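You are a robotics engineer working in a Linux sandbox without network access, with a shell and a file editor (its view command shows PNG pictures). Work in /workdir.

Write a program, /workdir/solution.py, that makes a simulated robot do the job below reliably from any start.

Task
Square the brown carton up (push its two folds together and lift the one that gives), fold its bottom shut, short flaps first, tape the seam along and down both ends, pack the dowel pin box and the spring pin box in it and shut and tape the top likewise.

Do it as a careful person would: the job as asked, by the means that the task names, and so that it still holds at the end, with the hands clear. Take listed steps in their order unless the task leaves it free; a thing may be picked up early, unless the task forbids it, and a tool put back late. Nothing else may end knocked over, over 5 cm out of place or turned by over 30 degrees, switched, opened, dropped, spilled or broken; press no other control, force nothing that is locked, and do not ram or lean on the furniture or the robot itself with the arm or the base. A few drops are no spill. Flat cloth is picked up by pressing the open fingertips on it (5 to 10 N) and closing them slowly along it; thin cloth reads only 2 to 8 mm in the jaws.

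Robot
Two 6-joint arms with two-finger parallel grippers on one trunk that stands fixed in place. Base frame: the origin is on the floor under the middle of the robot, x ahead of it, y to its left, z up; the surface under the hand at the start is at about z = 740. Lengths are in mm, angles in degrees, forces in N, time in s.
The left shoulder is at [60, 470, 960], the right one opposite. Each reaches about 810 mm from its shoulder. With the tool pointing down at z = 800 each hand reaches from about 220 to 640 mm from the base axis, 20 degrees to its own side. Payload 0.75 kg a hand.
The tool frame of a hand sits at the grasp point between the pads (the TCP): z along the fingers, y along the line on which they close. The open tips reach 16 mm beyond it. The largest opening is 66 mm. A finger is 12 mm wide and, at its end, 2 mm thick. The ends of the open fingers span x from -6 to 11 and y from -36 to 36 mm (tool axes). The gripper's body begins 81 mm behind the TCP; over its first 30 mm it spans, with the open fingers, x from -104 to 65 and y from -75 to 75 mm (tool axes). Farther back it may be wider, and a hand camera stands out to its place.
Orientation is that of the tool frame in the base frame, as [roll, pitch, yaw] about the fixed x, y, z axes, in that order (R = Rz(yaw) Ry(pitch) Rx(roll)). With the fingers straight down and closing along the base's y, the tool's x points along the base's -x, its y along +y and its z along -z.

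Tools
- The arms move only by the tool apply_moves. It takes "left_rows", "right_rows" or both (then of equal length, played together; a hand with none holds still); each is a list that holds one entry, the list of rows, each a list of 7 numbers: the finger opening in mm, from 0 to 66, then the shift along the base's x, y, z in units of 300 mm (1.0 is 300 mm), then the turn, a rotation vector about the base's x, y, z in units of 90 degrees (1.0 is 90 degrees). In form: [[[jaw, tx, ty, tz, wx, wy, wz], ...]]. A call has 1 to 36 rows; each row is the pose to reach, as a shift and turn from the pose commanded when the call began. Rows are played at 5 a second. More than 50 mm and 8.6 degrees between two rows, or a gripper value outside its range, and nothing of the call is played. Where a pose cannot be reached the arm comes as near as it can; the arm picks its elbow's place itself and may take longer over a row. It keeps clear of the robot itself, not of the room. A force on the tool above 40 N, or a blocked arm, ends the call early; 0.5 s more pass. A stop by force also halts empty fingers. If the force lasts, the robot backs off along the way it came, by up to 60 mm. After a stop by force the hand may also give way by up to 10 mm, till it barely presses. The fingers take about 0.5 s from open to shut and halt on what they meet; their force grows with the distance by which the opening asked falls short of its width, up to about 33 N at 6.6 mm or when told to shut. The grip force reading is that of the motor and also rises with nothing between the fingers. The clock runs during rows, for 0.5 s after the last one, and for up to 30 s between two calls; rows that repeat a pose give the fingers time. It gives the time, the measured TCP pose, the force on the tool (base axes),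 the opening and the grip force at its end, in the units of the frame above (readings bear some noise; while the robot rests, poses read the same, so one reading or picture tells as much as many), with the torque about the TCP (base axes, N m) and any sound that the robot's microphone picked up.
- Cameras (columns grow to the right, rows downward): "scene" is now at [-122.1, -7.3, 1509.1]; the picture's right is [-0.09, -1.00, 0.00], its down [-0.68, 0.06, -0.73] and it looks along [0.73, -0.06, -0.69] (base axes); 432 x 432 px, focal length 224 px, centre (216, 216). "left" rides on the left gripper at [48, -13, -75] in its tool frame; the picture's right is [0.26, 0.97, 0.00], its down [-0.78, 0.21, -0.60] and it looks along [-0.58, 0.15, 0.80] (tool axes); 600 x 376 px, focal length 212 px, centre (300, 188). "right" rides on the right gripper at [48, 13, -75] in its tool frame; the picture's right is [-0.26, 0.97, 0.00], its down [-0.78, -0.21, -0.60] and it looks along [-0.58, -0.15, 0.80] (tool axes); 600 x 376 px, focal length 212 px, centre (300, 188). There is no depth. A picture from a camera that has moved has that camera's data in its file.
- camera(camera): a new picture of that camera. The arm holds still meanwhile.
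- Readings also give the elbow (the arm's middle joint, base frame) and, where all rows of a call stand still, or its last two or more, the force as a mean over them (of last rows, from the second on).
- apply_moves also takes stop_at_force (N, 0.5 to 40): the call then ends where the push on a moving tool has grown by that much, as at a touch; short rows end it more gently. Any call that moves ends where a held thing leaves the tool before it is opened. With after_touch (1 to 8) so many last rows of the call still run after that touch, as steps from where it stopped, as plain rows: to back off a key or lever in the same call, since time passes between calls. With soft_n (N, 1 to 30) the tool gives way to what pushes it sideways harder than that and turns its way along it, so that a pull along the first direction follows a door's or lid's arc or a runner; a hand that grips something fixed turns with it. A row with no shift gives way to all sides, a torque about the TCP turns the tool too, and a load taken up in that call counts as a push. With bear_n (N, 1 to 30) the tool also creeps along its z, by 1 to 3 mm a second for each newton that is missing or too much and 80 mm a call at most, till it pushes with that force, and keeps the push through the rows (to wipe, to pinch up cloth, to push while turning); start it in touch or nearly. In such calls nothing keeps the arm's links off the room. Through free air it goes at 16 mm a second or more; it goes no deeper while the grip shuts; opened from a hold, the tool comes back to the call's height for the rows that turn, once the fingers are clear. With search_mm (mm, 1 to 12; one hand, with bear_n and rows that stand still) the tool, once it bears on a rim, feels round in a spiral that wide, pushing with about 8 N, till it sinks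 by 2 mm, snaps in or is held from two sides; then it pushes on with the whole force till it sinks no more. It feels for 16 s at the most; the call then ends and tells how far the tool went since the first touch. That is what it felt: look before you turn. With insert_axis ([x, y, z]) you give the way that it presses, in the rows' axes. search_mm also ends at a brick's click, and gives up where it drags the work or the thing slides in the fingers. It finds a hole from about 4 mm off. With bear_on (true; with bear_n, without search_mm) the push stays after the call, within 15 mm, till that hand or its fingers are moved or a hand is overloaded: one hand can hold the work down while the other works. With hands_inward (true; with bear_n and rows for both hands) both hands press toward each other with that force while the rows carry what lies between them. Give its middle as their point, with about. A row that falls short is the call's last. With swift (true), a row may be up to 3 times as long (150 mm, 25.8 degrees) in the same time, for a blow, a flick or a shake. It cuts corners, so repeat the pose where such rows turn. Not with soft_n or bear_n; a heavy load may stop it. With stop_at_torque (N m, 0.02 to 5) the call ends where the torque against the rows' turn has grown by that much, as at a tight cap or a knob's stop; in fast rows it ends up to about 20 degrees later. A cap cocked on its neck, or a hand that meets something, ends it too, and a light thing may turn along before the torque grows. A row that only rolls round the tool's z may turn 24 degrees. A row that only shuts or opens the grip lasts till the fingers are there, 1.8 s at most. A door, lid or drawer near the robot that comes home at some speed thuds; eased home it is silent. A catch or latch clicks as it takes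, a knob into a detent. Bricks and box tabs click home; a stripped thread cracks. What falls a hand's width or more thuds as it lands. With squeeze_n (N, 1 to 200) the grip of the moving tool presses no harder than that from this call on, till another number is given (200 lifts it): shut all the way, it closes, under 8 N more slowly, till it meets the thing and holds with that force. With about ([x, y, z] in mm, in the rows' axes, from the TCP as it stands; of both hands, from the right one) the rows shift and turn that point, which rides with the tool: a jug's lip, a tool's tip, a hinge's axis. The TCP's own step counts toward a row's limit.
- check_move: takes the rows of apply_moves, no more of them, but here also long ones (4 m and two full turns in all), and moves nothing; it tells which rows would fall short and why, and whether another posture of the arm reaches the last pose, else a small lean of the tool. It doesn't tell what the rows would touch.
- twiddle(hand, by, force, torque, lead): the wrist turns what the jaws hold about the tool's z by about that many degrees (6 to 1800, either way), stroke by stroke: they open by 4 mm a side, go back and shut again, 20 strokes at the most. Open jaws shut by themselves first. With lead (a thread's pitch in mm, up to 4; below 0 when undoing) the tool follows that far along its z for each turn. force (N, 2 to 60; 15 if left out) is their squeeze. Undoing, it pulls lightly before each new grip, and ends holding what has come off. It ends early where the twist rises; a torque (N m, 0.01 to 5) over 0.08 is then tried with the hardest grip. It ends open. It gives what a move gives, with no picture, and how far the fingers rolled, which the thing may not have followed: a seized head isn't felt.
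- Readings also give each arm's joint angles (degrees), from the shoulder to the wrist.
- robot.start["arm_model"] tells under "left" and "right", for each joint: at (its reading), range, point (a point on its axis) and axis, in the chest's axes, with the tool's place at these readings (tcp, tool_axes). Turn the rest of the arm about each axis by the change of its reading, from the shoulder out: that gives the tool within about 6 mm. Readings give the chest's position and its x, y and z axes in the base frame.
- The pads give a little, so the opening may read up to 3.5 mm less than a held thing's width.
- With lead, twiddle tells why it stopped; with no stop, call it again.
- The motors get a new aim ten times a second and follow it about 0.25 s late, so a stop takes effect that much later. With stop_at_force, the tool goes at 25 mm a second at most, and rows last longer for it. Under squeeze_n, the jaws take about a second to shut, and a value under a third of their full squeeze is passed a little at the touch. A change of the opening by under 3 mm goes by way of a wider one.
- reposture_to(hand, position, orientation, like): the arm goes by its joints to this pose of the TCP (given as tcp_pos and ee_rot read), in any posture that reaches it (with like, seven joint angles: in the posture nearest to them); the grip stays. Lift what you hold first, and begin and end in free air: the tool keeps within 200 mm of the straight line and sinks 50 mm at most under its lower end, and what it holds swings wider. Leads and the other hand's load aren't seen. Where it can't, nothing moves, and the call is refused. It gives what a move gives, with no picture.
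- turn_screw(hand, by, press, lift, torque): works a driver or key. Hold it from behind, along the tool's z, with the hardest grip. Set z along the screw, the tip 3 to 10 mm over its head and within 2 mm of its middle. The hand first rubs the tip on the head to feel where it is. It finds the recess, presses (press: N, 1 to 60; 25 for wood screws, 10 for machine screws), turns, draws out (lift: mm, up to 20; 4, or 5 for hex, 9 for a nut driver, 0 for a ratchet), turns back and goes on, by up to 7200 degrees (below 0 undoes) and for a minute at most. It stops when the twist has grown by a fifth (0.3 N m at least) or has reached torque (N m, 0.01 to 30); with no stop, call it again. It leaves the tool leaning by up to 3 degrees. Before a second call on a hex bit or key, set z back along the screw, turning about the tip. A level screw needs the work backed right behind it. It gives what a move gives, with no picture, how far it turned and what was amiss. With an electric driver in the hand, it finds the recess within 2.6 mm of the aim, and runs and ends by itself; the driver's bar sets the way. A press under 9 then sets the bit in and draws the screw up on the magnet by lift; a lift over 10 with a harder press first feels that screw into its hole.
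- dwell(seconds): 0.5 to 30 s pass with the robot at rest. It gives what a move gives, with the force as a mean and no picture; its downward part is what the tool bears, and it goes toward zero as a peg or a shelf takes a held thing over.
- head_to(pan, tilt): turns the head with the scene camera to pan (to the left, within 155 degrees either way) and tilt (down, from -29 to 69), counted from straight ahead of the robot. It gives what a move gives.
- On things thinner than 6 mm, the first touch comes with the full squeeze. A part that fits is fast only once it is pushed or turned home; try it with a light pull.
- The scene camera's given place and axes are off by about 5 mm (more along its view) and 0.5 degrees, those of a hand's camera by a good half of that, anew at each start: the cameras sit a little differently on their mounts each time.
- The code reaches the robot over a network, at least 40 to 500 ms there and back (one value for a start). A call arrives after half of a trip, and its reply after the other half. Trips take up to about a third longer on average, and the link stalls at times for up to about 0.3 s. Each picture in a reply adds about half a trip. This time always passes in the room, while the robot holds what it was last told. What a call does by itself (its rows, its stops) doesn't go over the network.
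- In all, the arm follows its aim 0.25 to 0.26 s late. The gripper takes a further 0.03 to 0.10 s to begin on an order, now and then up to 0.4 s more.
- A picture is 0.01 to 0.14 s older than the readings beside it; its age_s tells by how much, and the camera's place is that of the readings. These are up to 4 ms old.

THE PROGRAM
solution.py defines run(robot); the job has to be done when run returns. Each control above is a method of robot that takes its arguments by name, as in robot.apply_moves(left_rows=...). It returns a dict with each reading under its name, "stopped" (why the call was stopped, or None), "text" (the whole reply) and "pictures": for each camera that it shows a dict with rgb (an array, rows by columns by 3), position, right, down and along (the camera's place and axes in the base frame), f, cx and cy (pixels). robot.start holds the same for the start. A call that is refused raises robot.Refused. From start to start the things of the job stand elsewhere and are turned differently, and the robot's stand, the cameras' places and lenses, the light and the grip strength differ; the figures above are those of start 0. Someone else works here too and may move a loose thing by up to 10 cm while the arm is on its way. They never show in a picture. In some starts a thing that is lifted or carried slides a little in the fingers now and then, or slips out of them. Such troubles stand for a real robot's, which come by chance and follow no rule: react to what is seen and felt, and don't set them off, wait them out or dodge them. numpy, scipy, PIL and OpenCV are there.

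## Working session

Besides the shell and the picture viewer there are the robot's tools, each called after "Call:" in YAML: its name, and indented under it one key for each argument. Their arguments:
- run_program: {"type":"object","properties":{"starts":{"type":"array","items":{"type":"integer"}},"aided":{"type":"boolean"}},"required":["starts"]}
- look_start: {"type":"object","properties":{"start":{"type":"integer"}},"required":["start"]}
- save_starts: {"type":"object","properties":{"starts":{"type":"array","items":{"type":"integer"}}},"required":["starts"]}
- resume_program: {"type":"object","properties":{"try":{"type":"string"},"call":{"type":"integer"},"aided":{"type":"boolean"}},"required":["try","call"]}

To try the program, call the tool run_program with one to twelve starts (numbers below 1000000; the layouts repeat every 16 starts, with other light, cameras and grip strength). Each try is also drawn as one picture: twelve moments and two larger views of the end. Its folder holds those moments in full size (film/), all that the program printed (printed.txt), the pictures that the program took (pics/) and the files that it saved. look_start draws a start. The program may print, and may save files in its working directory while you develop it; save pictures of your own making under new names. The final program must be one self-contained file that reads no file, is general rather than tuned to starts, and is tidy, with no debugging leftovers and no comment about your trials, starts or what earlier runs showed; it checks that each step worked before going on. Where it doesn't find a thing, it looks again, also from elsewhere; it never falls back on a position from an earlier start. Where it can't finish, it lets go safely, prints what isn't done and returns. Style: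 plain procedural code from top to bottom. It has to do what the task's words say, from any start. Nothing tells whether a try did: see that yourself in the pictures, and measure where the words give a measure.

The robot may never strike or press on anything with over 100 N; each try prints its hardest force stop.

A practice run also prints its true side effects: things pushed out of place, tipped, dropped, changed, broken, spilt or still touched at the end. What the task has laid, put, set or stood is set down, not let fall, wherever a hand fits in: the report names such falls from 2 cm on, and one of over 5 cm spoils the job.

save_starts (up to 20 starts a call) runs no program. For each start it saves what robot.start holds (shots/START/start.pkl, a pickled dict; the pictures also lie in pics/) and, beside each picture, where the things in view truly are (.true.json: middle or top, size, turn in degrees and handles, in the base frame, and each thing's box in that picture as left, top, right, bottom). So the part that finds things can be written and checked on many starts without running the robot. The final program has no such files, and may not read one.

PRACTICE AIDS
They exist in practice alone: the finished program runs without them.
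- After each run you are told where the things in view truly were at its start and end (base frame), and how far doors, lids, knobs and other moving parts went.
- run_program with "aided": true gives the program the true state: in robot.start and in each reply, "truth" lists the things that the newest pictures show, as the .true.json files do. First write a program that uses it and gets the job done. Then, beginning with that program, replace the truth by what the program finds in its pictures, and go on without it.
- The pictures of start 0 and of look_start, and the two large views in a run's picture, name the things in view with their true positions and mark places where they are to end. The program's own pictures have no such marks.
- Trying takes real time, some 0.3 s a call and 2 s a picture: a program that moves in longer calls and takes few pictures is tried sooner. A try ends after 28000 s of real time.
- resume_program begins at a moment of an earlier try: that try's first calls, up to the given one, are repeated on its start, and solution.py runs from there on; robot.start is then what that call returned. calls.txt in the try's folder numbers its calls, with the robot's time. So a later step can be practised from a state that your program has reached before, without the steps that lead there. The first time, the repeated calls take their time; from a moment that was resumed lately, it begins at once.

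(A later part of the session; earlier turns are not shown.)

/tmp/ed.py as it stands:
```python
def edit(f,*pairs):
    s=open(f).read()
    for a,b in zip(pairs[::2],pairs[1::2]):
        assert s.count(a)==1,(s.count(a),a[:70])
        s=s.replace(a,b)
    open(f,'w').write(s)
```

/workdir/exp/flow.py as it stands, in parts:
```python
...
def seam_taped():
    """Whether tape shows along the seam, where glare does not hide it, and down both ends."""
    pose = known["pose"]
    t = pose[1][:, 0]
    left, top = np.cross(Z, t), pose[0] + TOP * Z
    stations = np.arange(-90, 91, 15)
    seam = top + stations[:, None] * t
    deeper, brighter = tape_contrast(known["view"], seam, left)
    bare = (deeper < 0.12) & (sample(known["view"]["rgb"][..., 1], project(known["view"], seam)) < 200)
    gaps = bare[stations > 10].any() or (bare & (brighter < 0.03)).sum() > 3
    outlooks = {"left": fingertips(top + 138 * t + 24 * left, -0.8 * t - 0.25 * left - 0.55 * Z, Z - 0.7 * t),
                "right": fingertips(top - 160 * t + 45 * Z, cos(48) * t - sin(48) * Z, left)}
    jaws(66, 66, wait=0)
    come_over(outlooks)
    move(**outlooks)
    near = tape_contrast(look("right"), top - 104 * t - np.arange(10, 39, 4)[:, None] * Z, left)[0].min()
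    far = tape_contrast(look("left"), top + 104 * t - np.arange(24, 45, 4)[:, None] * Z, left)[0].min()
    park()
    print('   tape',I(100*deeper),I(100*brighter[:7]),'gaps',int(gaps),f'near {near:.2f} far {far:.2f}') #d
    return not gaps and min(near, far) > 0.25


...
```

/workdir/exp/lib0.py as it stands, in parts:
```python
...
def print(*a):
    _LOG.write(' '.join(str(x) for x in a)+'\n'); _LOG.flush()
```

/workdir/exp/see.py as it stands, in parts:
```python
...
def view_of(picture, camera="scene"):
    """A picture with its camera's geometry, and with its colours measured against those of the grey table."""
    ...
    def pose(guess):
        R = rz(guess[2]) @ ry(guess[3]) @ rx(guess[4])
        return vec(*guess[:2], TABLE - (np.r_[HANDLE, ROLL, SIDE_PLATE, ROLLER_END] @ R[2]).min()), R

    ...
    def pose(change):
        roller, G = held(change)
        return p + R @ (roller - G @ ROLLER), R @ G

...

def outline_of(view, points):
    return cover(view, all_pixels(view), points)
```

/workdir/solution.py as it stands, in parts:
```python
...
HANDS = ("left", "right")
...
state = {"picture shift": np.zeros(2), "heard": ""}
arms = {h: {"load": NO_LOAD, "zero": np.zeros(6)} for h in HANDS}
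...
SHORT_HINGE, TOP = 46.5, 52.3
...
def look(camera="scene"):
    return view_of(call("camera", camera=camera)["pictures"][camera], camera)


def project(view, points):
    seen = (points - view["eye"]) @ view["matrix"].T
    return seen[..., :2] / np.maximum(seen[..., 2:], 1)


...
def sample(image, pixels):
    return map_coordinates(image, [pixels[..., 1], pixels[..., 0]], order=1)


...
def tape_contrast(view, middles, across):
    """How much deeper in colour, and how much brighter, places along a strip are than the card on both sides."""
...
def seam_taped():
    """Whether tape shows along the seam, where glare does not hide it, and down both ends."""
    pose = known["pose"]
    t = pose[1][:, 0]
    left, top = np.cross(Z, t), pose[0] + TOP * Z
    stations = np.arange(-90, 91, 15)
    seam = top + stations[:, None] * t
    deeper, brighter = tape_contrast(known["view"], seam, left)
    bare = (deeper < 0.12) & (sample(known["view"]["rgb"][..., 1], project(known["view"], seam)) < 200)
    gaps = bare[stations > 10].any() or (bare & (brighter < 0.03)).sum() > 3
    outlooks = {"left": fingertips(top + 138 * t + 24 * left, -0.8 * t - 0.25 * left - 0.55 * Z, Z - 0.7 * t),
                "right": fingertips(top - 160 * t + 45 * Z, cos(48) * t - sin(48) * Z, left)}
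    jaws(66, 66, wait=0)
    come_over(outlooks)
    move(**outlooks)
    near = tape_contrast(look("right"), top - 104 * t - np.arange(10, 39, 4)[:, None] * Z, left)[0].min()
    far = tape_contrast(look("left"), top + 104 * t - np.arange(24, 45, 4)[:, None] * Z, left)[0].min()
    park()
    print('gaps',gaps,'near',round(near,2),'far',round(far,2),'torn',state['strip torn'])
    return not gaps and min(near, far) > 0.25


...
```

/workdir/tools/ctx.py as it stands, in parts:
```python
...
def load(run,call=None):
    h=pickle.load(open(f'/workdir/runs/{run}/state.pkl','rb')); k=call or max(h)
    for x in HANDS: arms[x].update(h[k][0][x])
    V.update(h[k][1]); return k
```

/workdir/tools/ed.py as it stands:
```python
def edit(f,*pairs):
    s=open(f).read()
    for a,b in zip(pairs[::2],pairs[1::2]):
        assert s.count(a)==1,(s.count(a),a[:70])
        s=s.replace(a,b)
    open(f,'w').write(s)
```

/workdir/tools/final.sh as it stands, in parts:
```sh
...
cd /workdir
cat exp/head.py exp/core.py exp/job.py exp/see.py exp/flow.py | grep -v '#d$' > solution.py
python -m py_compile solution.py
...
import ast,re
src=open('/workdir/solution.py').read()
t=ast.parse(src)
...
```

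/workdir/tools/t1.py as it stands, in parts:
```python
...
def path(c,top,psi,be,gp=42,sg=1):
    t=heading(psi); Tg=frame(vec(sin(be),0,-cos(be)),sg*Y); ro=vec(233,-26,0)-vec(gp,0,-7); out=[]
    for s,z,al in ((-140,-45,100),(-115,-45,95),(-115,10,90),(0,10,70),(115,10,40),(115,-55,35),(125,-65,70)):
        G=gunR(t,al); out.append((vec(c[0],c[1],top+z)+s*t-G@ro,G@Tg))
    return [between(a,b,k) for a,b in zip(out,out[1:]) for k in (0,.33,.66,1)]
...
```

Call:
resume_program:
  try: "113_start812345"
  call: 659

```text
start 812345: the program ran to its end; ended at 1162 s after 11 calls; force stops 0; side effects: none; picture: runs/115_start812345/film.png
truly, at the start (base frame, mm): dowel pin box middle [655.0, 101.0, 757.0], turned -58.0 degrees; brown carton inside top [383.0, 110.0, 813.0], turned -103.0 degrees; spring pin box middle [597.0, -150.0, 757.0], turned -152.0 degrees; brown carton left bottom flap middle [353.0, 147.0, 748.0], turned to 0.0 degrees (shut 90.0, open 0.0); brown carton left wall middle [433.0, 129.0, 748.0], turned to 2.0 degrees (shut 90.0, open 0.0); brown carton front bottom flap middle [342.0, 119.0, 742.0], turned to 0.0 degrees (shut 90.0, open 0.0); brown carton left top flap middle [514.0, 111.0, 748.0], turned to 0.0 degrees (shut 90.0, open 0.0); red tape gun middle [465.0, 339.0, 769.0], turned 2.0 degrees; brown carton back bottom flap middle [312.0, -18.0, 751.0], turned to 0.0 degrees (shut 90.0, open 0.0); brown carton back wall middle [396.0, -37.0, 751.0], turned to 178.0 degrees (shut 90.0, open 0.0); brown carton back top flap middle [480.0, -56.0, 751.0], turned to 0.0 degrees (shut 90.0, open 0.0); bronze bush middle [552.0, -832.0, 757.0], turned 90.0 degrees; feed unit base middle [612.0, -690.0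, 803.0], turned -90.0 degrees; feed roller middle [552.0, -492.0, 759.0], turned 90.0 degrees; feed roller middle [552.0, -888.0, 759.0], turned 90.0 degrees; short sleeve middle [612.0, -548.0, 763.0], turned 90.0 degrees
truly, at the end (base frame, mm): brown carton left top flap middle [373.0, 58.0, 837.0], turned to 93.0 degrees (shut 90.0, open 0.0); brown carton back top flap middle [299.0, 32.0, 843.0], turned to 90.0 degrees (shut 90.0, open 0.0); brown carton front top flap middle [356.0, -13.0, 843.0], turned to 90.4 degrees (shut 90.0, open 0.0); brown carton left wall middle [396.0, 85.0, 792.0], turned to 87.7 degrees (shut 90.0, open 0.0); brown carton right top flap middle [282.0, -39.0, 839.0], turned to 91.0 degrees (shut 90.0, open 0.0); brown carton back wall middle [273.0, 56.0, 792.0], turned to 92.3 degrees (shut 90.0, open 0.0); long pillar middle [732.0, -436.0, 792.0], turned 90.0 degrees; feed roller middle [552.0, -492.0, 759.0], turned 90.0 degrees; feed roller middle [612.0, -492.0, 759.0], turned 90.0 degrees; roller shaft middle [732.0, -548.0, 815.0], turned 90.0 degrees; red tape gun middle [466.0, 331.0, 769.0], turned 1.0 degrees
truly, parts that move: brown carton left bottom flap turns from 90 (shut) to 0 (open) degrees: 0 at the start, 0 to 163.4 on the way, 89.7 at the end; brown carton left wall turns from 90 (shut) to 0 (open) degrees: 2 at the start, 2 to 135 on the way, 87.7 at the end; brown carton front bottom flap turns from 90 (shut) to 0 (open) degrees: 0 at the start, 0 to 90.5 on the way, 90 at the end; brown carton left top flap turns from 90 (shut) to 0 (open) degrees: 0 at the start, -44 to 161.4 on the way, 93 at the end; brown carton back bottom flap turns from 90 (shut) to 0 (open) degrees: 0 at the start, -6.5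 to 90.6 on the way, 90 at the end; brown carton back wall turns from 90 (shut) to 0 (open) degrees: 178 at the start, 45 to 178 on the way, 92.3 at the end; brown carton back top flap turns from 90 (shut) to 0 (open) degrees: 0 at the start, -107.4 to 90.4 on the way, 90 at the end; brown carton right top flap turns from 90 (shut) to 0 (open) degrees: 91 at the start, 91 to 91 on the way, 91 at the end
gaps False near 0.75 far 0.61 torn False
True []
```

```bash
cd /workdir; cp solution.py /tmp/harness.py; cp final_112.py solution.py; ls runs/115_start812345/pics/*.png | xargs -n1 basename | tr '\n' ' '; python - <<'EOF'
from PIL import Image,ImageDraw,ImageEnhance
import json,numpy as np,glob
def pr(j,p):
    d=np.array(p)-j['position']; z=d@j['along']; return j['cx']+j['f']*(d@j['right'])/z,j['cy']+j['f']*(d@j['down'])/z
S=Image.new('RGB',(900,300))
r='/workdir/runs/115_start812345/pics/'
f=sorted(glob.glob(r+'*_scene.png'))[-1]
j=json.load(open(f[:-3]+'json'));u,v=pr(j,(290,-25,815))
S.paste(Image.open(f).convert('RGB').crop((int(u-30),int(v-30),int(u+30),int(v+30))).resize((300,300),Image.LANCZOS),(0,0))
S.paste(Image.open(sorted(glob.glob(r+'*_right.png'))[-1]).crop((0,0,600,300)),(300,0))
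S.save('/workdir/view/b.png')
EOF
```

```text
721_scene.png 722_scene.png 728_right.png 729_left.png 
```

View /workdir/view/b.png

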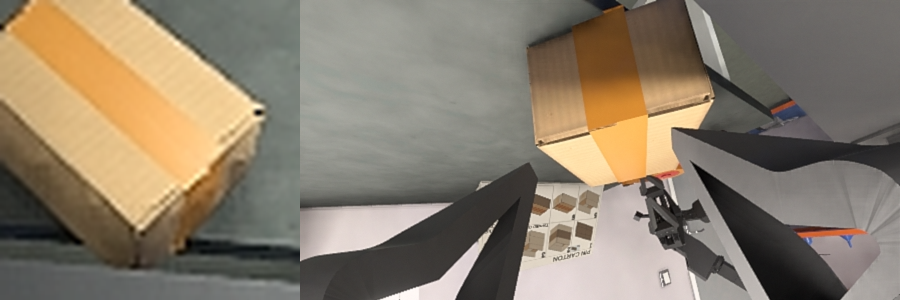

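```bash
cd /workdir && sed -n '/^def look(/,/^def /p' final_115.py | head -16; python - <<'EOF'
s=open('/tmp/harness.py').read()
a='''    return not gaps and min(near'''
s=s.replace('''    near = tape_contrast(look("right"), top''','''    rv=look("right"); im=rv["red"]+rv["yellow"]
    for z in (10,24,38): print(z,(100*sample(im,project(rv,top-104*t-z*Z+np.arange(-60,61,8)[:,None]*left))).round().astype(int))
    near = tape_contrast(rv, top''')
s=s.replace(a,'''    state['n']=state.get('n',0)+1
    if state['n']==1: return False
'''+a)
open('/workdir/solution.py','w').write(s)
EOF
```

```text
def look(camera="scene"):
    return view_of(call("camera", camera=camera)["pictures"][camera], camera)


def project(view, points):
```

Call:
resume_program:
  try: "113_start812345"
  call: 659

```text
start 812345: the program ran to its end; ended at 1357 s after 108 calls; force stops 0; side effects: none; picture: runs/116_start812345/film.png
truly, at the start (base frame, mm): dowel pin box middle [655.0, 101.0, 757.0], turned -58.0 degrees; brown carton inside top [383.0, 110.0, 813.0], turned -103.0 degrees; spring pin box middle [597.0, -150.0, 757.0], turned -152.0 degrees; brown carton left bottom flap middle [353.0, 147.0, 748.0], turned to 0.0 degrees (shut 90.0, open 0.0); brown carton left wall middle [433.0, 129.0, 748.0], turned to 2.0 degrees (shut 90.0, open 0.0); brown carton front bottom flap middle [342.0, 119.0, 742.0], turned to 0.0 degrees (shut 90.0, open 0.0); brown carton left top flap middle [514.0, 111.0, 748.0], turned to 0.0 degrees (shut 90.0, open 0.0); red tape gun middle [465.0, 339.0, 769.0], turned 2.0 degrees; brown carton back bottom flap middle [312.0, -18.0, 751.0], turned to 0.0 degrees (shut 90.0, open 0.0); brown carton back wall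 middle [396.0, -37.0, 751.0], turned to 178.0 degrees (shut 90.0, open 0.0); brown carton back top flap middle [480.0, -56.0, 751.0], turned to 0.0 degrees (shut 90.0, open 0.0); bronze bush middle [552.0, -832.0, 757.0], turned 90.0 degrees; feed unit base middle [612.0, -690.0, 803.0], turned -90.0 degrees; feed roller middle [552.0, -492.0, 759.0], turned 90.0 degrees; feed roller middle [552.0, -888.0, 759.0], turned 90.0 degrees; short sleeve middle [612.0, -548.0, 763.0], turned 90.0 degrees
truly, at the end (base frame, mm): brown carton left top flap middle [374.0, 56.0, 837.0], turned to 92.9 degrees (shut 90.0, open 0.0); brown carton back top flap middle [300.0, 30.0, 843.0], turned to 90.0 degrees (shut 90.0, open 0.0); brown carton front top flap middle [357.0, -15.0, 843.0], turned to 90.4 degrees (shut 90.0, open 0.0); brown carton left wall middle [397.0, 83.0, 792.0], turned to 87.6 degrees (shut 90.0, open 0.0); brown carton back wall middle [273.0, 54.0, 792.0], turned to 92.4 degrees (shut 90.0, open 0.0); long pillar middle [732.0, -436.0, 792.0], turned 90.0 degrees; feed roller middle [552.0, -492.0, 759.0], turned 90.0 degrees; feed roller middle [612.0, -492.0, 759.0], turned 90.0 degrees; red tape gun middle [460.0, 337.0, 769.0], turned 0.0 degrees; roller shaft middle [732.0, -548.0, 815.0], turned 90.0 degrees
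truly, parts that move: brown carton left bottom flap turns from 90 (shut) to 0 (open) degrees: 0 at the start, 0 to 0 on the way, 0 at the end; brown carton left wall turns from 90 (shut) to 0 (open) degrees: 2 at the start, 2 to 87.7 on the way, 87.6 at the end; brown carton front bottom flap turns from 90 (shut) to 0 (open) degrees: 0 at the start, 0 to 90 on the way, 90 at the end; brown carton left top flap turns from 90 (shut) to 0 (open) degrees: 0 at the start, 0 to 93 on the way, 92.9 at the end; brown carton back bottom flap turns from 90 (shut) to 0 (open) degrees: 0 at the start, 0 to 90.1 on the way, 90 at the end; brown carton back wall turns from 90 (shut) to 0 (open) degrees: 178 at the start, 92.3 to 178 on the way, 92.4 at the end; brown carton back top flap turns from 90 (shut) to 0 (open) degrees: 0 at the start, 0 to 90.4 on the way, 90 at the end; brown carton right top flap turns from 90 (shut) to 0 (open) degrees: 91 at the start, 90 to 91 on the way, 90.8 at the end
10 [ 11  47  45  46  46  47  93 129 130 133 134 132  70  46  46  45]
24 [  6  46  49  48  50  50  83 131 131 131 131 129  82  52  50  51]
38 [  4  46  47  49  50  49  72 125 123 120 123 120  92  51  51  51]
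gaps False near 0.76 far 0.6 torn False
Trouble while taping the top: the tape is not all there
10 [ 10  46  43  45  45  45 111 128 127 130 131 131  52  44  44  44]
24 [  6  45  47  47  49  49 106 128 129 130 128 130  58  50  49  49]
38 [  5  45  46  47  48  48  97 119 123 124 123 123  67  51  51  52]
gaps False near 0.75 far 0.59 torn False
True []
```

```bash
cd /workdir && python - <<'EOF'
exec(open('/workdir/tools/ed.py').read())
edit('exp/see.py','''def outline_of(view, points):''','''def band_contrast(view, middles, across):
    """How much deeper in colour than the card on either side a band through these places, or just beside them, is at the least."""
    shifts = np.arange(-56, 57, 8)[:, None, None] * across
    values = sample(view["red"] + view["yellow"], project(view, middles + shifts))
    return max((values[k - 1:k + 2].mean(0) - np.maximum(values[k - 5], values[k + 5])).min() for k in range(5, 10))


def outline_of(view, points):''')
edit('exp/flow.py','''near = tape_contrast(look("right"), top - 104 * t - np.arange(10, 39, 4)[:, None] * Z, left)[0].min()''','''near = band_contrast(look("right"), top - 104 * t - np.arange(14, 39, 4)[:, None] * Z, left)''',
'''far = tape_contrast(look("left"), top + 104 * t - np.arange(24, 45, 4)[:, None] * Z, left)[0].min()''','''far = band_contrast(look("left"), top + 104 * t - np.arange(24, 45, 4)[:, None] * Z, left)''')
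EOF
tools/final.sh && cp solution.py final_117.py && cat > /tmp/bc.py <<'EOF'
import sys,glob,pickle,numpy as np
sys.path.insert(0,'/workdir')
import final_117 as S
from final_117 import *
P=[];N=[]
for r in sorted(glob.glob('/workdir/runs/1[01][04589]_*')):
    if int(r.split('/')[-1][:3])<104: continue
    try: rec=pickle.load(open(r+'/rec.pkl','rb')); H=pickle.load(open(r+'/state.pkl','rb'))
    except Exception: continue
    for e in rec:
        if e['tag']!='seam_taped' or e['cam']!='left': continue
        for h in HANDS: arms[h].update(H[e['call']][0][h])
        state['reading']=e['last']; state['picture shift']=e['shift']
        v=view_of(e['pic'],'left'); pose=H[e['call']][3]['pose']; t=pose[1][:,0]; left=np.cross(Z,t); top=pose[0]+TOP*Z
        P.append(band_contrast(v,top+104*t-np.arange(24,45,4)[:,None]*Z,left))
        if pose[1][2,2]<0: N.append(band_contrast(v,top+104*t-np.arange(80,101,4)[:,None]*Z,left))
print(len(P),'taped',np.sort(P).round(2)[[0,1,2,3,4,-1]]); print(len(N),'bare',np.sort(N).round(2)[[0,-3,-2,-1]])
EOF
python /tmp/bc.py
```

```text
unused []
undefined []
2094 lines; longest 143
48 taped [0.51 0.52 0.53 0.54 0.54 0.73]
24 bare [-0.02  0.03  0.03  0.36]
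```

```bash
cd /workdir && sed -i 's/^        if pose\[1\]\[2,2\]<0: N.append\(.*\)$/&\n        if pose[1][2,2]<0 and N[-1]>.2:\n            im=e["pic"]["rgb"].copy(); print(r)\n            for u in project(v,top+104*t-np.arange(80,101,4)[:,None]*Z): cv2.circle(im,tuple(int(x) for x in u),1,(0,0,255),-1)\n            cv2.imwrite("\/workdir\/view\/b.png",im[:260,100:500,::-1])/' /tmp/bc.py && python /tmp/bc.py
```

```text
/workdir/runs/114_start812345
48 taped [0.51 0.52 0.53 0.54 0.54 0.73]
24 bare [-0.02  0.03  0.03  0.36]
```

View /workdir/view/b.png

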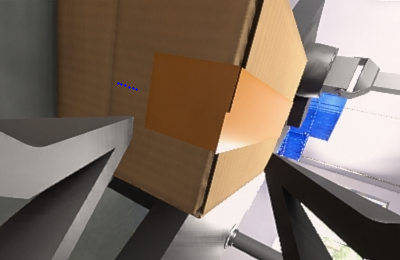

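```bash
cd /workdir && sed -i 's/; print(r)$/; print((100*sample(v["red"]+v["yellow"],project(v,top+104*t-np.arange(80,101,10)[:,None]*Z+np.arange(-56,57,8)[:,None,None]*left))).round().astype(int).T, project(v,top+104*t-90*Z+np.arange(-56,57,28)[:,None]*left).round().tolist())/' /tmp/bc.py && python /tmp/bc.py; sed -n '/^def view_of/,/^def look(/p' solution.py | head -30
```

```text
[[ 0 63 60 63 62 62 61 63 62 61 26 17 49 62 62]
 [ 0 63 64 63 60 61 60 62 60 62  3  0 -1  0  4]
 [ 0 63 63 61 61 60 62 61 61 58 20 -1 -1 -1 -2]] [[237.0, -6.0], [232.0, 43.0], [227.0, 86.0], [223.0, 124.0], [220.0, 158.0]]
48 taped [0.51 0.52 0.53 0.54 0.54 0.73]
24 bare [-0.02  0.03  0.03  0.36]
def view_of(picture, camera="scene"):
    """A picture with its camera's geometry, and with its colours measured against those of the grey table."""
    eye, axes = vec(*picture["position"]), np.array([picture[k] for k in ("right", "down", "along")], float).T
    centre = vec(picture["cx"], picture["cy"]) - 0.5
    if camera == "scene":
        centre += state["picture shift"]
    else:
        (p, R), (p_read, R_read) = felt(camera), pose_of(camera)
        eye, axes = p + R @ R_read.T @ (eye - p_read), R @ R_read.T @ axes
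    lens = np.array([[picture["f"], 0, centre[0]], [0, picture["f"], centre[1]], [0, 0, 1]])
    view = {"eye": eye, "matrix": lens @ np.linalg.inv(axes), "f": picture["f"], "rgb": picture["rgb"].astype(np.float32),
            "close": camera != "scene"}
    smooth = cv2.GaussianBlur(view["rgb"], (0, 0), 0.5) + 6
    spots = project(view, TABLE_SPOTS[in_picture(view, TABLE_SPOTS)])
    colours = np.log(np.r_[np.column_stack([sample(smooth[..., k], spots) for k in range(3)]), [smooth.mean((0, 1))]] + 1e-3)
    tints = np.hypot(*np.diff(colours).T)
    greys = colours[tints <= max(0.25, tints.min())]
    view["tint"] = smooth / np.exp(np.median(greys - greys[:, 1:2], 0) + np.median(greys[:, 1])).astype(np.float32)
    view["red"], view["yellow"] = -np.diff(np.log(view["tint"])).transpose(2, 0, 1)
    view["light"] = np.log(view["rgb"].mean(2) + 10)
    return view


def look(camera="scene"):
```

Call:
run_program:
  starts: [200000,200001,200002,200003,200004,200005,200006,200007,200008,200009,200010,200011]

```text
start 200000: the program ran to its end; ended at 1187 s after 681 calls; force stops 0; side effects: none; picture: runs/117_start200000/film.png
truly, at the start (base frame, mm): dowel pin box middle [597.0, 87.0, 757.0], turned 96.0 degrees; brown carton inside top [357.0, -32.0, 813.0], turned -101.0 degrees; spring pin box middle [580.0, -133.0, 757.0], turned 153.0 degrees; brown carton back wall middle [374.0, -178.0, 751.0], turned to 178.0 degrees (shut 90.0, open 0.0); brown carton back top flap middle [459.0, -194.0, 751.0], turned to 0.0 degrees (shut 90.0, open 0.0); brown carton back bottom flap middle [289.0, -161.0, 751.0], turned to 0.0 degrees (shut 90.0, open 0.0); brown carton front top flap middle [486.0, -57.0, 742.0], turned to 0.0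 degrees (shut 90.0, open 0.0); brown carton left wall middle [407.0, -11.0, 748.0], turned to 2.0 degrees (shut 90.0, open 0.0); brown carton front bottom flap middle [316.0, -24.0, 742.0], turned to 0.0 degrees (shut 90.0, open 0.0); brown carton left top flap middle [487.0, -26.0, 748.0], turned to 0.0 degrees (shut 90.0, open 0.0); brown carton left bottom flap middle [326.0, 5.0, 748.0], turned to 0.0 degrees (shut 90.0, open 0.0); bronze bush middle [502.0, -536.0, 757.0], turned 90.0 degrees
truly, at the end (base frame, mm): brown carton left top flap middle [370.0, 60.0, 838.0], turned to 91.2 degrees (shut 90.0, open 0.0); brown carton back top flap middle [296.0, 33.0, 843.0], turned to 90.1 degrees (shut 90.0, open 0.0); brown carton front top flap middle [354.0, -10.0, 843.0], turned to 90.4 degrees (shut 90.0, open 0.0); brown carton left wall middle [393.0, 87.0, 792.0], turned to 87.2 degrees (shut 90.0, open 0.0); brown carton back wall middle [269.0, 56.0, 792.0], turned to 92.8 degrees (shut 90.0, open 0.0); red tape gun middle [409.0, 236.0, 769.0], turned 3.0 degrees; long pillar middle [682.0, -536.0, 792.0], turned 90.0 degrees
truly, parts that move: brown carton back wall turns from 90 (shut) to 0 (open) degrees: 178 at the start, 45 to 178 on the way, 92.8 at the end; brown carton back top flap turns from 90 (shut) to 0 (open) degrees: 0 at the start, -98 to 90.4 on the way, 90.1 at the end; brown carton back bottom flap turns from 90 (shut) to 0 (open) degrees: 0 at the start, -5.3 to 90.5 on the way, 90 at the end; brown carton front top flap turns from 90 (shut) to 0 (open) degrees: 0 at the start, -37.1 to 90.4 on the way, 90.4 at the end; brown carton left wall turns from 90 (shut) to 0 (open) degrees: 2 at the start, 2 to 135 on the way,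 87.2 at the end; brown carton front bottom flap turns from 90 (shut) to 0 (open) degrees: 0 at the start, 0 to 90.4 on the way, 90 at the end; brown carton left top flap turns from 90 (shut) to 0 (open) degrees: 0 at the start, -35.2 to 165.3 on the way, 91.2 at the end; brown carton left bottom flap turns from 90 (shut) to 0 (open) degrees: 0 at the start, 0 to 157 on the way, 89.7 at the end
The carton is packed, shut and taped.

start 200001: the program ran to its end; ended at 1472 s after 747 calls; force stops 0; side effects: none; picture: runs/117_start200001/film.png
truly, at the start (base frame, mm): dowel pin box middle [626.0, -119.0, 757.0], turned 172.0 degrees; brown carton inside top [332.0, -40.0, 813.0], turned -90.0 degrees; spring pin box middle [625.0, -216.0, 757.0], turned -158.0 degrees; brown carton left wall middle [377.0, -10.0, 748.0], turned to 2.0 degrees (shut 90.0, open 0.0); brown carton left bottom flap middle [294.0, -10.0, 748.0], turned to 0.0 degrees (shut 90.0, open 0.0); red tape gun middle [415.0, 139.0, 769.0], turned 2.0 degrees; brown carton left top flap middle [459.0, -10.0, 748.0], turned to 0.0 degrees (shut 90.0, open 0.0); brown carton front bottom flap middle [290.0, -40.0, 742.0], turned to 0.0 degrees (shut 90.0, open 0.0); brown carton front top flap middle [463.0, -40.0, 742.0], turned to 0.0 degrees (shut 90.0, open 0.0); brown carton back wall middle [377.0, -180.0, 751.0], turned to 178.0 degrees (shut 90.0, open 0.0); brown carton back bottom flap middle [290.0, -180.0, 751.0], turned to 0.0 degrees (shut 90.0, open 0.0); brown carton back top flap middle [463.0, -180.0, 751.0], turned to 0.0 degrees (shut 90.0, open 0.0)
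truly, at the end (base frame, mm): brown carton middle [420.0, -99.0, 792.0], turned -94.0 degrees; brown carton front top flap middle [385.0, -96.0, 843.0], turned to 90.3 degrees (shut 90.0, open 0.0); brown carton back top flap middle [312.0, -97.0, 843.0], turned to 89.8 degrees (shut 90.0, open 0.0); red tape gun middle [412.0, 144.0, 769.0], turned 3.0 degrees; brown carton back wall middle [277.0, -94.0, 792.0], turned to 92.8 degrees (shut 90.0, open 0.0); brown carton left wall middle [356.0, 5.0, 792.0], turned to 87.2 degrees (shut 90.0, open 0.0)
truly, parts that move: brown carton left wall turns from 90 (shut) to 0 (open) degrees: 2 at the start, 2 to 133.2 on the way, 87.2 at the end; brown carton left bottom flap turns from 90 (shut) to 0 (open) degrees: 0 at the start, 0 to 159.6 on the way, 89.7 at the end; brown carton left top flap turns from 90 (shut) to 0 (open) degrees: 0 at the start, -38.6 to 143.9 on the way, 90 at the end; brown carton front bottom flap turns from 90 (shut) to 0 (open) degrees: 0 at the start, -0.1 to 90.5 on the way, 90 at the end; brown carton front top flap turns from 90 (shut) to 0 (open) degrees: 0 at the start, -34.8 to 90.4 on the way, 90.3 at the end; brown carton back wall turns from 90 (shut) to 0 (open) degrees: 178 at the start, 46.8 to 178 on the way, 92.8 at the end; brown carton back bottom flap turns from 90 (shut) to 0 (open) degrees: 0 at the start, -6.9 to 90.4 on the way, 90 at the end; brown carton back top flap turns from 90 (shut) to 0 (open) degrees: 0 at the start, -97.1 to 90.4 on the way, 89.8 at the end
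The carton is packed, shut and taped.

start 200002: the program ran to its end; ended at 1334 s after 648 calls; force stops 0; side effects: none; picture: runs/117_start200002/film.png
truly, at the start (base frame, mm): brown carton middle [350.0, 57.0, 742.0], turned -98.0 degrees; dowel pin box middle [594.0, 161.0, 757.0], turned 121.0 degrees; brown carton inside top [306.0, 63.0, 813.0], turned -98.0 degrees; spring pin box middle [483.0, -173.0, 757.0], turned 66.0 degrees; brown carton back wall middle [331.0, -82.0, 751.0], turned to 178.0 degrees (shut 90.0, open 0.0); brown carton back top flap middle [416.0, -94.0, 751.0], turned to 0.0 degrees (shut 90.0, open 0.0); brown carton back bottom flap middle [245.0, -70.0, 751.0], turned to 0.0 degrees (shut 90.0, open 0.0); brown carton left wall middle [354.0, 87.0, 748.0], turned to 2.0 degrees (shut 90.0, open 0.0); red tape gun middle [415.0, 339.0, 769.0], turned 2.0 degrees; brown carton left bottom flap middle [273.0, 98.0, 748.0], turned to 0.0 degrees (shut 90.0, open 0.0); brown carton left top flap middle [436.0, 75.0, 748.0], turned to 0.0 degrees (shut 90.0, open 0.0); brown carton front top flap middle [436.0, 45.0, 742.0], turned to 0.0 degrees (shut 90.0, open 0.0); brown carton front bottom flap middle [265.0, 69.0, 742.0], turned to 0.0 degrees (shut 90.0, open 0.0)
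truly, at the end (base frame, mm): brown carton left top flap middle [369.0, 62.0, 838.0], turned to 91.2 degrees (shut 90.0, open 0.0); brown carton back top flap middle [295.0, 36.0, 843.0], turned to 90.0 degrees (shut 90.0, open 0.0); brown carton front top flap middle [352.0, -9.0, 843.0], turned to 90.4 degrees (shut 90.0, open 0.0); brown carton left wall middle [392.0, 89.0, 792.0], turned to 87.7 degrees (shut 90.0, open 0.0); brown carton right top flap middle [278.0, -35.0, 839.0], turned to 90.4 degrees (shut 90.0, open 0.0); brown carton back wall middle [268.0, 60.0, 792.0], turned to 92.3 degrees (shut 90.0, open 0.0); long pillar middle [682.0, -436.0, 792.0], turned 90.0 degrees; roller shaft middle [682.0, -548.0, 815.0], turned 90.0 degrees; thumb nut middle [622.0, -436.0, 756.0], turned 90.0 degrees; red tape gun middle [416.0, 342.0, 769.0], turned 1.0 degrees; feed roller middle [562.0, -492.0, 759.0], turned 90.0 degrees; feed roller middle [502.0, -492.0, 759.0], turned 90.0 degrees
truly, parts that move: brown carton back wall turns from 90 (shut) to 0 (open) degrees: 178 at the start, 47 to 178 on the way, 92.3 at the end; brown carton back top flap turns from 90 (shut) to 0 (open) degrees: 0 at the start, -97 to 90.4 on the way, 90 at the end; brown carton back bottom flap turns from 90 (shut) to 0 (open) degrees: 0 at the start, -6.3 to 90.4 on the way, 90 at the end; brown carton left wall turns from 90 (shut) to 0 (open) degrees: 2 at the start, 2 to 133 on the way, 87.7 at the end; brown carton left bottom flap turns from 90 (shut) to 0 (open) degrees: 0 at the start, 0 to 159.9 on the way, 89.7 at the end; brown carton left top flap turns from 90 (shut) to 0 (open) degrees: 0 at the start, -34.4 to 156.7 on the way, 91.2 at the end; brown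 carton front top flap turns from 90 (shut) to 0 (open) degrees: 0 at the start, -34.8 to 90.4 on the way, 90.4 at the end; brown carton front bottom flap turns from 90 (shut) to 0 (open) degrees: 0 at the start, 0 to 90.4 on the way, 90 at the end
The carton is packed, shut and taped.

start 200003: the program ran to its end; ended at 2043 s after 911 calls; force stops 0; side effects: none; picture: runs/117_start200003/film.png
truly, at the start (base frame, mm): dowel pin box middle [632.0, 224.0, 757.0], turned 175.0 degrees; brown carton inside top [360.0, 221.0, 813.0], turned -61.0 degrees; spring pin box middle [548.0, -24.0, 757.0], turned 112.0 degrees; red tape gun middle [410.0, 440.0, 769.0], turned 2.0 degrees; feed unit base middle [562.0, -590.0, 803.0], turned -90.0 degrees; brown carton left top flap middle [456.0, 310.0, 748.0], turned to 0.0 degrees (shut 90.0, open 0.0); brown carton left wall middle [384.0, 269.0, 748.0], turned to 2.0 degrees (shut 90.0, open 0.0); brown carton front top flap middle [474.0, 285.0, 742.0], turned to 0.0 degrees (shut 90.0, open 0.0); short sleeve middle [562.0, -732.0, 763.0], turned 90.0 degrees; feed roller middle [502.0, -788.0, 759.0], turned 90.0 degrees; feed roller middle [502.0, -392.0, 759.0], turned 90.0 degrees; brown carton left bottom flap middle [312.0, 229.0, 748.0], turned to 0.0 degrees (shut 90.0, open 0.0); toothed pulley middle [622.0, -732.0, 755.0], turned 90.0 degrees; brown carton front bottom flap middle [323.0, 201.0, 742.0], turned to 0.0 degrees (shut 90.0, open 0.0); kitting board middle [592.0, -788.0, 756.0], turned -90.0 degrees; bronze bush middle [502.0, -336.0, 757.0], turned 90.0 degrees
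truly, at the end (base frame, mm): brown carton left top flap middle [367.0, 59.0, 838.0], turned to 91.2 degrees (shut 90.0, open 0.0); brown carton back top flap middle [293.0, 31.0, 843.0], turned to 90.1 degrees (shut 90.0, open 0.0); brown carton front top flap middle [352.0, -11.0, 843.0], turned to 90.4 degrees (shut 90.0, open 0.0); brown carton left wall middle [389.0, 87.0, 792.0], turned to 87.2 degrees (shut 90.0, open 0.0); long pillar middle [682.0, -336.0, 792.0], turned 90.0 degrees; brown carton back wall middle [266.0, 55.0, 792.0], turned to 92.8 degrees (shut 90.0, open 0.0); feed roller middle [502.0, -392.0, 759.0], turned 90.0 degrees; kitting board middle [592.0, -392.0, 756.0], turned -90.0 degrees
truly, parts that move: brown carton left top flap turns from 90 (shut) to 0 (open) degrees: 0 at the start, -38.9 to 156.9 on the way, 91.2 at the end; brown carton left wall turns from 90 (shut) to 0 (open) degrees: 2 at the start, 2 to 135 on the way, 87.2 at the end; brown carton front top flap turns from 90 (shut) to 0 (open) degrees: 0 at the start, -34.6 to 90.4 on the way, 90.4 at the end; brown carton left bottom flap turns from 90 (shut) to 0 (open) degrees: 0 at the start, 0 to 162.2 on the way, 89.7 at the end; brown carton front bottom flap turns from 90 (shut) to 0 (open) degrees: 0 at the start, 0 to 90.4 on the way, 90 at the end; brown carton back top flap turns from 90 (shut) to 0 (open) degrees: 0 at the start, -96.4 to 90.5 on the way, 90.1 at the end; brown carton back wall turns from 90 (shut) to 0 (open) degrees: 178 at the start, 45 to 178 on the way, 92.8 at the end; brown carton back bottom flap turns from 90 (shut) to 0 (open) degrees: 0 at the start, -5.5 to 90.5 on the way, 90 at the end
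Trouble while taping the top: the tape is not all there
Trouble while taping the top: stopped in row 12 (left hand): the held thing left the tool; the commanded pose is now the measured one
Trouble while taping the top: the tape is not all there
Not sure: a seam is held by tape, but tape was not seen all along it

start 200004: the program ran to its end; ended at 1280 s after 640 calls; force stops 0; side effects: none; picture: runs/117_start200004/film.png
truly, at the start (base frame, mm): brown carton middle [376.0, 110.0, 742.0], turned -90.0 degrees; dowel pin box middle [615.0, 125.0, 757.0], turned 81.0 degrees; brown carton inside top [332.0, 110.0, 813.0], turned -90.0 degrees; spring pin box middle [554.0, -173.0, 757.0], turned 53.0 degrees; red tape gun middle [415.0, 289.0, 769.0], turned 2.0 degrees; brown carton left top flap middle [459.0, 140.0, 748.0], turned to 0.0 degrees (shut 90.0, open 0.0); brown carton left wall middle [376.0, 140.0, 748.0], turned to 2.0 degrees (shut 90.0, open 0.0); brown carton front top flap middle [463.0, 110.0, 742.0], turned to 0.0 degrees (shut 90.0, open 0.0); brown carton left bottom flap middle [294.0, 140.0, 748.0], turned to 0.0 degrees (shut 90.0, open 0.0); bronze bush middle [502.0, -598.0, 757.0], turned 90.0 degrees; brown carton front bottom flap middle [290.0, 110.0, 742.0], turned to 0.0 degrees (shut 90.0, open 0.0); feed roller middle [502.0, -542.0, 759.0], turned 90.0 degrees; short sleeve middle [562.0, -598.0, 763.0], turned 90.0 degrees; feed unit base middle [562.0, -740.0, 803.0], turned -90.0 degrees; bronze bush middle [502.0, -486.0, 757.0], turned 90.0 degrees; bronze bush middle [502.0, -882.0, 757.0], turned 90.0 degrees
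truly, at the end (base frame, mm): brown carton left top flap middle [376.0, 47.0, 837.0], turned to 93.0 degrees (shut 90.0, open 0.0); brown carton back top flap middle [300.0, 28.0, 843.0], turned to 90.0 degrees (shut 90.0, open 0.0); brown carton front top flap middle [353.0, -22.0, 843.0], turned to 90.4 degrees (shut 90.0, open 0.0); brown carton left wall middle [401.0, 73.0, 792.0], turned to 87.8 degrees (shut 90.0, open 0.0); brown carton back wall middle [276.0, 54.0, 792.0], turned to 92.2 degrees (shut 90.0, open 0.0); long pillar middle [682.0, -486.0, 792.0], turned 90.0 degrees; red tape gun middle [408.0, 297.0, 769.0], turned 4.0 degrees; roller shaft middle [682.0, -598.0, 815.0], turned 90.0 degrees; brown carton right wall middle [252.0, -66.0, 792.0], turned to 87.8 degrees (shut 90.0, open 0.0); feed roller middle [562.0, -542.0, 759.0], turned 90.0 degrees
truly, parts that move: brown carton left top flap turns from 90 (shut) to 0 (open) degrees: 0 at the start, -36.9 to 159.4 on the way, 93 at the end; brown carton left wall turns from 90 (shut) to 0 (open) degrees: 2 at the start, 2 to 135 on the way, 87.8 at the end; brown carton front top flap turns from 90 (shut) to 0 (open) degrees: 0 at the start, -33.5 to 90.5 on the way, 90.4 at the end; brown carton left bottom flap turns from 90 (shut) to 0 (open) degrees: 0 at the start, 0 to 160.2 on the way, 89.7 at the end; brown carton front bottom flap turns from 90 (shut) to 0 (open) degrees: 0 at the start, 0 to 90.5 on the way, 90 at the end; brown carton back wall turns from 90 (shut) to 0 (open) degrees: 178 at the start, 45 to 178 on the way, 92.2 at the end; brown carton back bottom flap turns from 90 (shut) to 0 (open) degrees: 0 at the start, -8 to 90.5 on the way, 90 at the end; brown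 carton back top flap turns from 90 (shut) to 0 (open) degrees: 0 at the start, -97.1 to 90.4 on the way, 90 at the end
The carton is packed, shut and taped.

start 200005: the program ran to its end; ended at 1305 s after 691 calls; force stops 0; side effects: none; picture: runs/117_start200005/film.png
truly, at the start (base frame, mm): dowel pin box middle [586.0, 10.0, 757.0], turned -95.0 degrees; brown carton inside top [332.0, 60.0, 813.0], turned -90.0 degrees; spring pin box middle [627.0, -136.0, 757.0], turned 40.0 degrees; brown carton left wall middle [376.0, 90.0, 748.0], turned to 2.0 degrees (shut 90.0, open 0.0); brown carton left bottom flap middle [294.0, 90.0, 748.0], turned to 0.0 degrees (shut 90.0, open 0.0); brown carton front bottom flap middle [290.0, 60.0, 742.0], turned to 0.0 degrees (shut 90.0, open 0.0); red tape gun middle [415.0, 239.0, 769.0], turned 2.0 degrees; brown carton left top flap middle [459.0, 90.0, 748.0], turned to 0.0 degrees (shut 90.0, open 0.0); brown carton front top flap middle [463.0, 60.0, 742.0], turned to 0.0 degrees (shut 90.0, open 0.0); bronze bush middle [502.0, -648.0, 757.0], turned 90.0 degrees; brown carton back wall middle [376.0, -80.0, 751.0], turned to 178.0 degrees (shut 90.0, open 0.0); brown carton back bottom flap middle [290.0, -80.0, 751.0], turned to 0.0 degrees (shut 90.0, open 0.0); feed roller middle [502.0, -592.0, 759.0], turned 90.0 degrees; short sleeve middle [562.0, -648.0, 763.0], turned 90.0 degrees; brown carton back top flap middle [463.0, -80.0, 751.0], turned to 0.0 degrees (shut 90.0, open 0.0); feed unit base middle [562.0, -790.0, 803.0], turned -90.0 degrees
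truly, at the end (base frame, mm): brown carton left top flap middle [369.0, 55.0, 839.0], turned to 90.0 degrees (shut 90.0, open 0.0); brown carton back top flap middle [293.0, 36.0, 843.0], turned to 90.0 degrees (shut 90.0, open 0.0); brown carton front top flap middle [346.0, -13.0, 843.0], turned to 90.4 degrees (shut 90.0, open 0.0); brown carton left wall middle [394.0, 81.0, 792.0], turned to 87.3 degrees (shut 90.0, open 0.0); brown carton back wall middle [268.0, 62.0, 792.0], turned to 92.7 degrees (shut 90.0, open 0.0); brown carton right top flap middle [270.0, -32.0, 838.0], turned to 92.0 degrees (shut 90.0, open 0.0); red tape gun middle [422.0, 246.0, 769.0], turned 1.0 degrees; long pillar middle [682.0, -536.0, 792.0], turned 90.0 degrees; brown carton right wall middle [245.0, -57.0, 792.0], turned to 87.3 degrees (shut 90.0, open 0.0)
truly, parts that move: brown carton left wall turns from 90 (shut) to 0 (open) degrees: 2 at the start, 2 to 135 on the way, 87.3 at the end; brown carton left bottom flap turns from 90 (shut) to 0 (open) degrees: 0 at the start, 0 to 162 on the way, 89.7 at the end; brown carton front bottom flap turns from 90 (shut) to 0 (open) degrees: 0 at the start, 0 to 90.5 on the way, 90 at the end; brown carton left top flap turns from 90 (shut) to 0 (open) degrees: 0 at the start, -38.8 to 144 on the way, 90 at the end; brown carton front top flap turns from 90 (shut) to 0 (open) degrees: 0 at the start, -35.3 to 90.4 on the way, 90.4 at the end; brown carton back wall turns from 90 (shut) to 0 (open) degrees: 178 at the start, 45 to 178 on the way, 92.7 at the end; brown carton back bottom flap turns from 90 (shut) to 0 (open) degrees: 0 at the start, -5.4 to 90.4 on the way, 90 at the end; brown carton back top flap turns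 from 90 (shut) to 0 (open) degrees: 0 at the start, -97.1 to 90.4 on the way, 90 at the end
Trouble while packing the first box: stopped in row 9 (right hand): the held thing left the tool; the commanded pose is now the measured one
The carton is packed, shut and taped.

start 200006: the program ran to its end; ended at 1413 s after 639 calls; force stops 0; side effects: none; picture: runs/117_start200006/film.png
truly, at the start (base frame, mm): dowel pin box middle [590.0, 51.0, 757.0], turned -166.0 degrees; brown carton inside top [308.0, -63.0, 813.0], turned -62.0 degrees; spring pin box middle [637.0, -62.0, 757.0], turned -169.0 degrees; brown carton back bottom flap middle [337.0, -206.0, 751.0], turned to 0.0 degrees (shut 90.0, open 0.0); brown carton back wall middle [413.0, -165.0, 751.0], turned to 178.0 degrees (shut 90.0, open 0.0); brown carton front bottom flap middle [271.0, -83.0, 742.0], turned to 0.0 degrees (shut 90.0, open 0.0); brown carton left bottom flap middle [260.0, -54.0, 748.0], turned to 0.0 degrees (shut 90.0, open 0.0); brown carton left wall middle [333.0, -15.0, 748.0], turned to 2.0 degrees (shut 90.0, open 0.0); brown carton back top flap middle [489.0, -124.0, 751.0], turned to 0.0 degrees (shut 90.0, open 0.0); brown carton front top flap middle [423.0, -1.0, 742.0], turned to 0.0 degrees (shut 90.0, open 0.0); brown carton left top flap middle [405.0, 24.0, 748.0], turned to 0.0 degrees (shut 90.0, open 0.0)
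truly, at the end (base frame, mm): brown carton left top flap middle [380.0, 46.0, 837.0], turned to 93.6 degrees (shut 90.0, open 0.0); brown carton back top flap middle [303.0, 26.0, 843.0], turned to 90.1 degrees (shut 90.0, open 0.0); brown carton front top flap middle [357.0, -23.0, 843.0], turned to 90.4 degrees (shut 90.0, open 0.0); brown carton left wall middle [404.0, 71.0, 792.0], turned to 87.3 degrees (shut 90.0, open 0.0); brown carton back wall middle [279.0, 52.0, 792.0], turned to 92.7 degrees (shut 90.0, open 0.0); brown carton right top flap middle [281.0, -43.0, 837.0], turned to 93.6 degrees (shut 90.0, open 0.0); red tape gun middle [408.0, 245.0, 769.0], turned 0.0 degrees; long pillar middle [682.0, -536.0, 792.0], turned 90.0 degrees
truly, parts that move: brown carton back bottom flap turns from 90 (shut) to 0 (open) degrees: 0 at the start, -5.3 to 90.5 on the way, 90 at the end; brown carton back wall turns from 90 (shut) to 0 (open) degrees: 178 at the start, 45 to 178 on the way, 92.7 at the end; brown carton front bottom flap turns from 90 (shut) to 0 (open) degrees: 0 at the start, 0 to 90.5 on the way, 90 at the end; brown carton left bottom flap turns from 90 (shut) to 0 (open) degrees: 0 at the start, 0 to 160.8 on the way, 89.7 at the end; brown carton left wall turns from 90 (shut) to 0 (open) degrees: 2 at the start, 2 to 135 on the way, 87.3 at the end; brown carton back top flap turns from 90 (shut) to 0 (open) degrees: 0 at the start, -100.1 to 90.5 on the way, 90.1 at the end; brown carton front top flap turns from 90 (shut) to 0 (open) degrees: 0 at the start, -34.9 to 90.5 on the way, 90.4 at the end; brown carton left top flap turns from 90 (shut) to 0 (open) degrees: 0 at the start, -38.4 to 159 on the way, 93.6 at the end
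The carton is packed, shut and taped.

start 200007: the program ran to its end; ended at 1235 s after 652 calls; force stops 0; side effects: none; picture: runs/117_start200007/film.png
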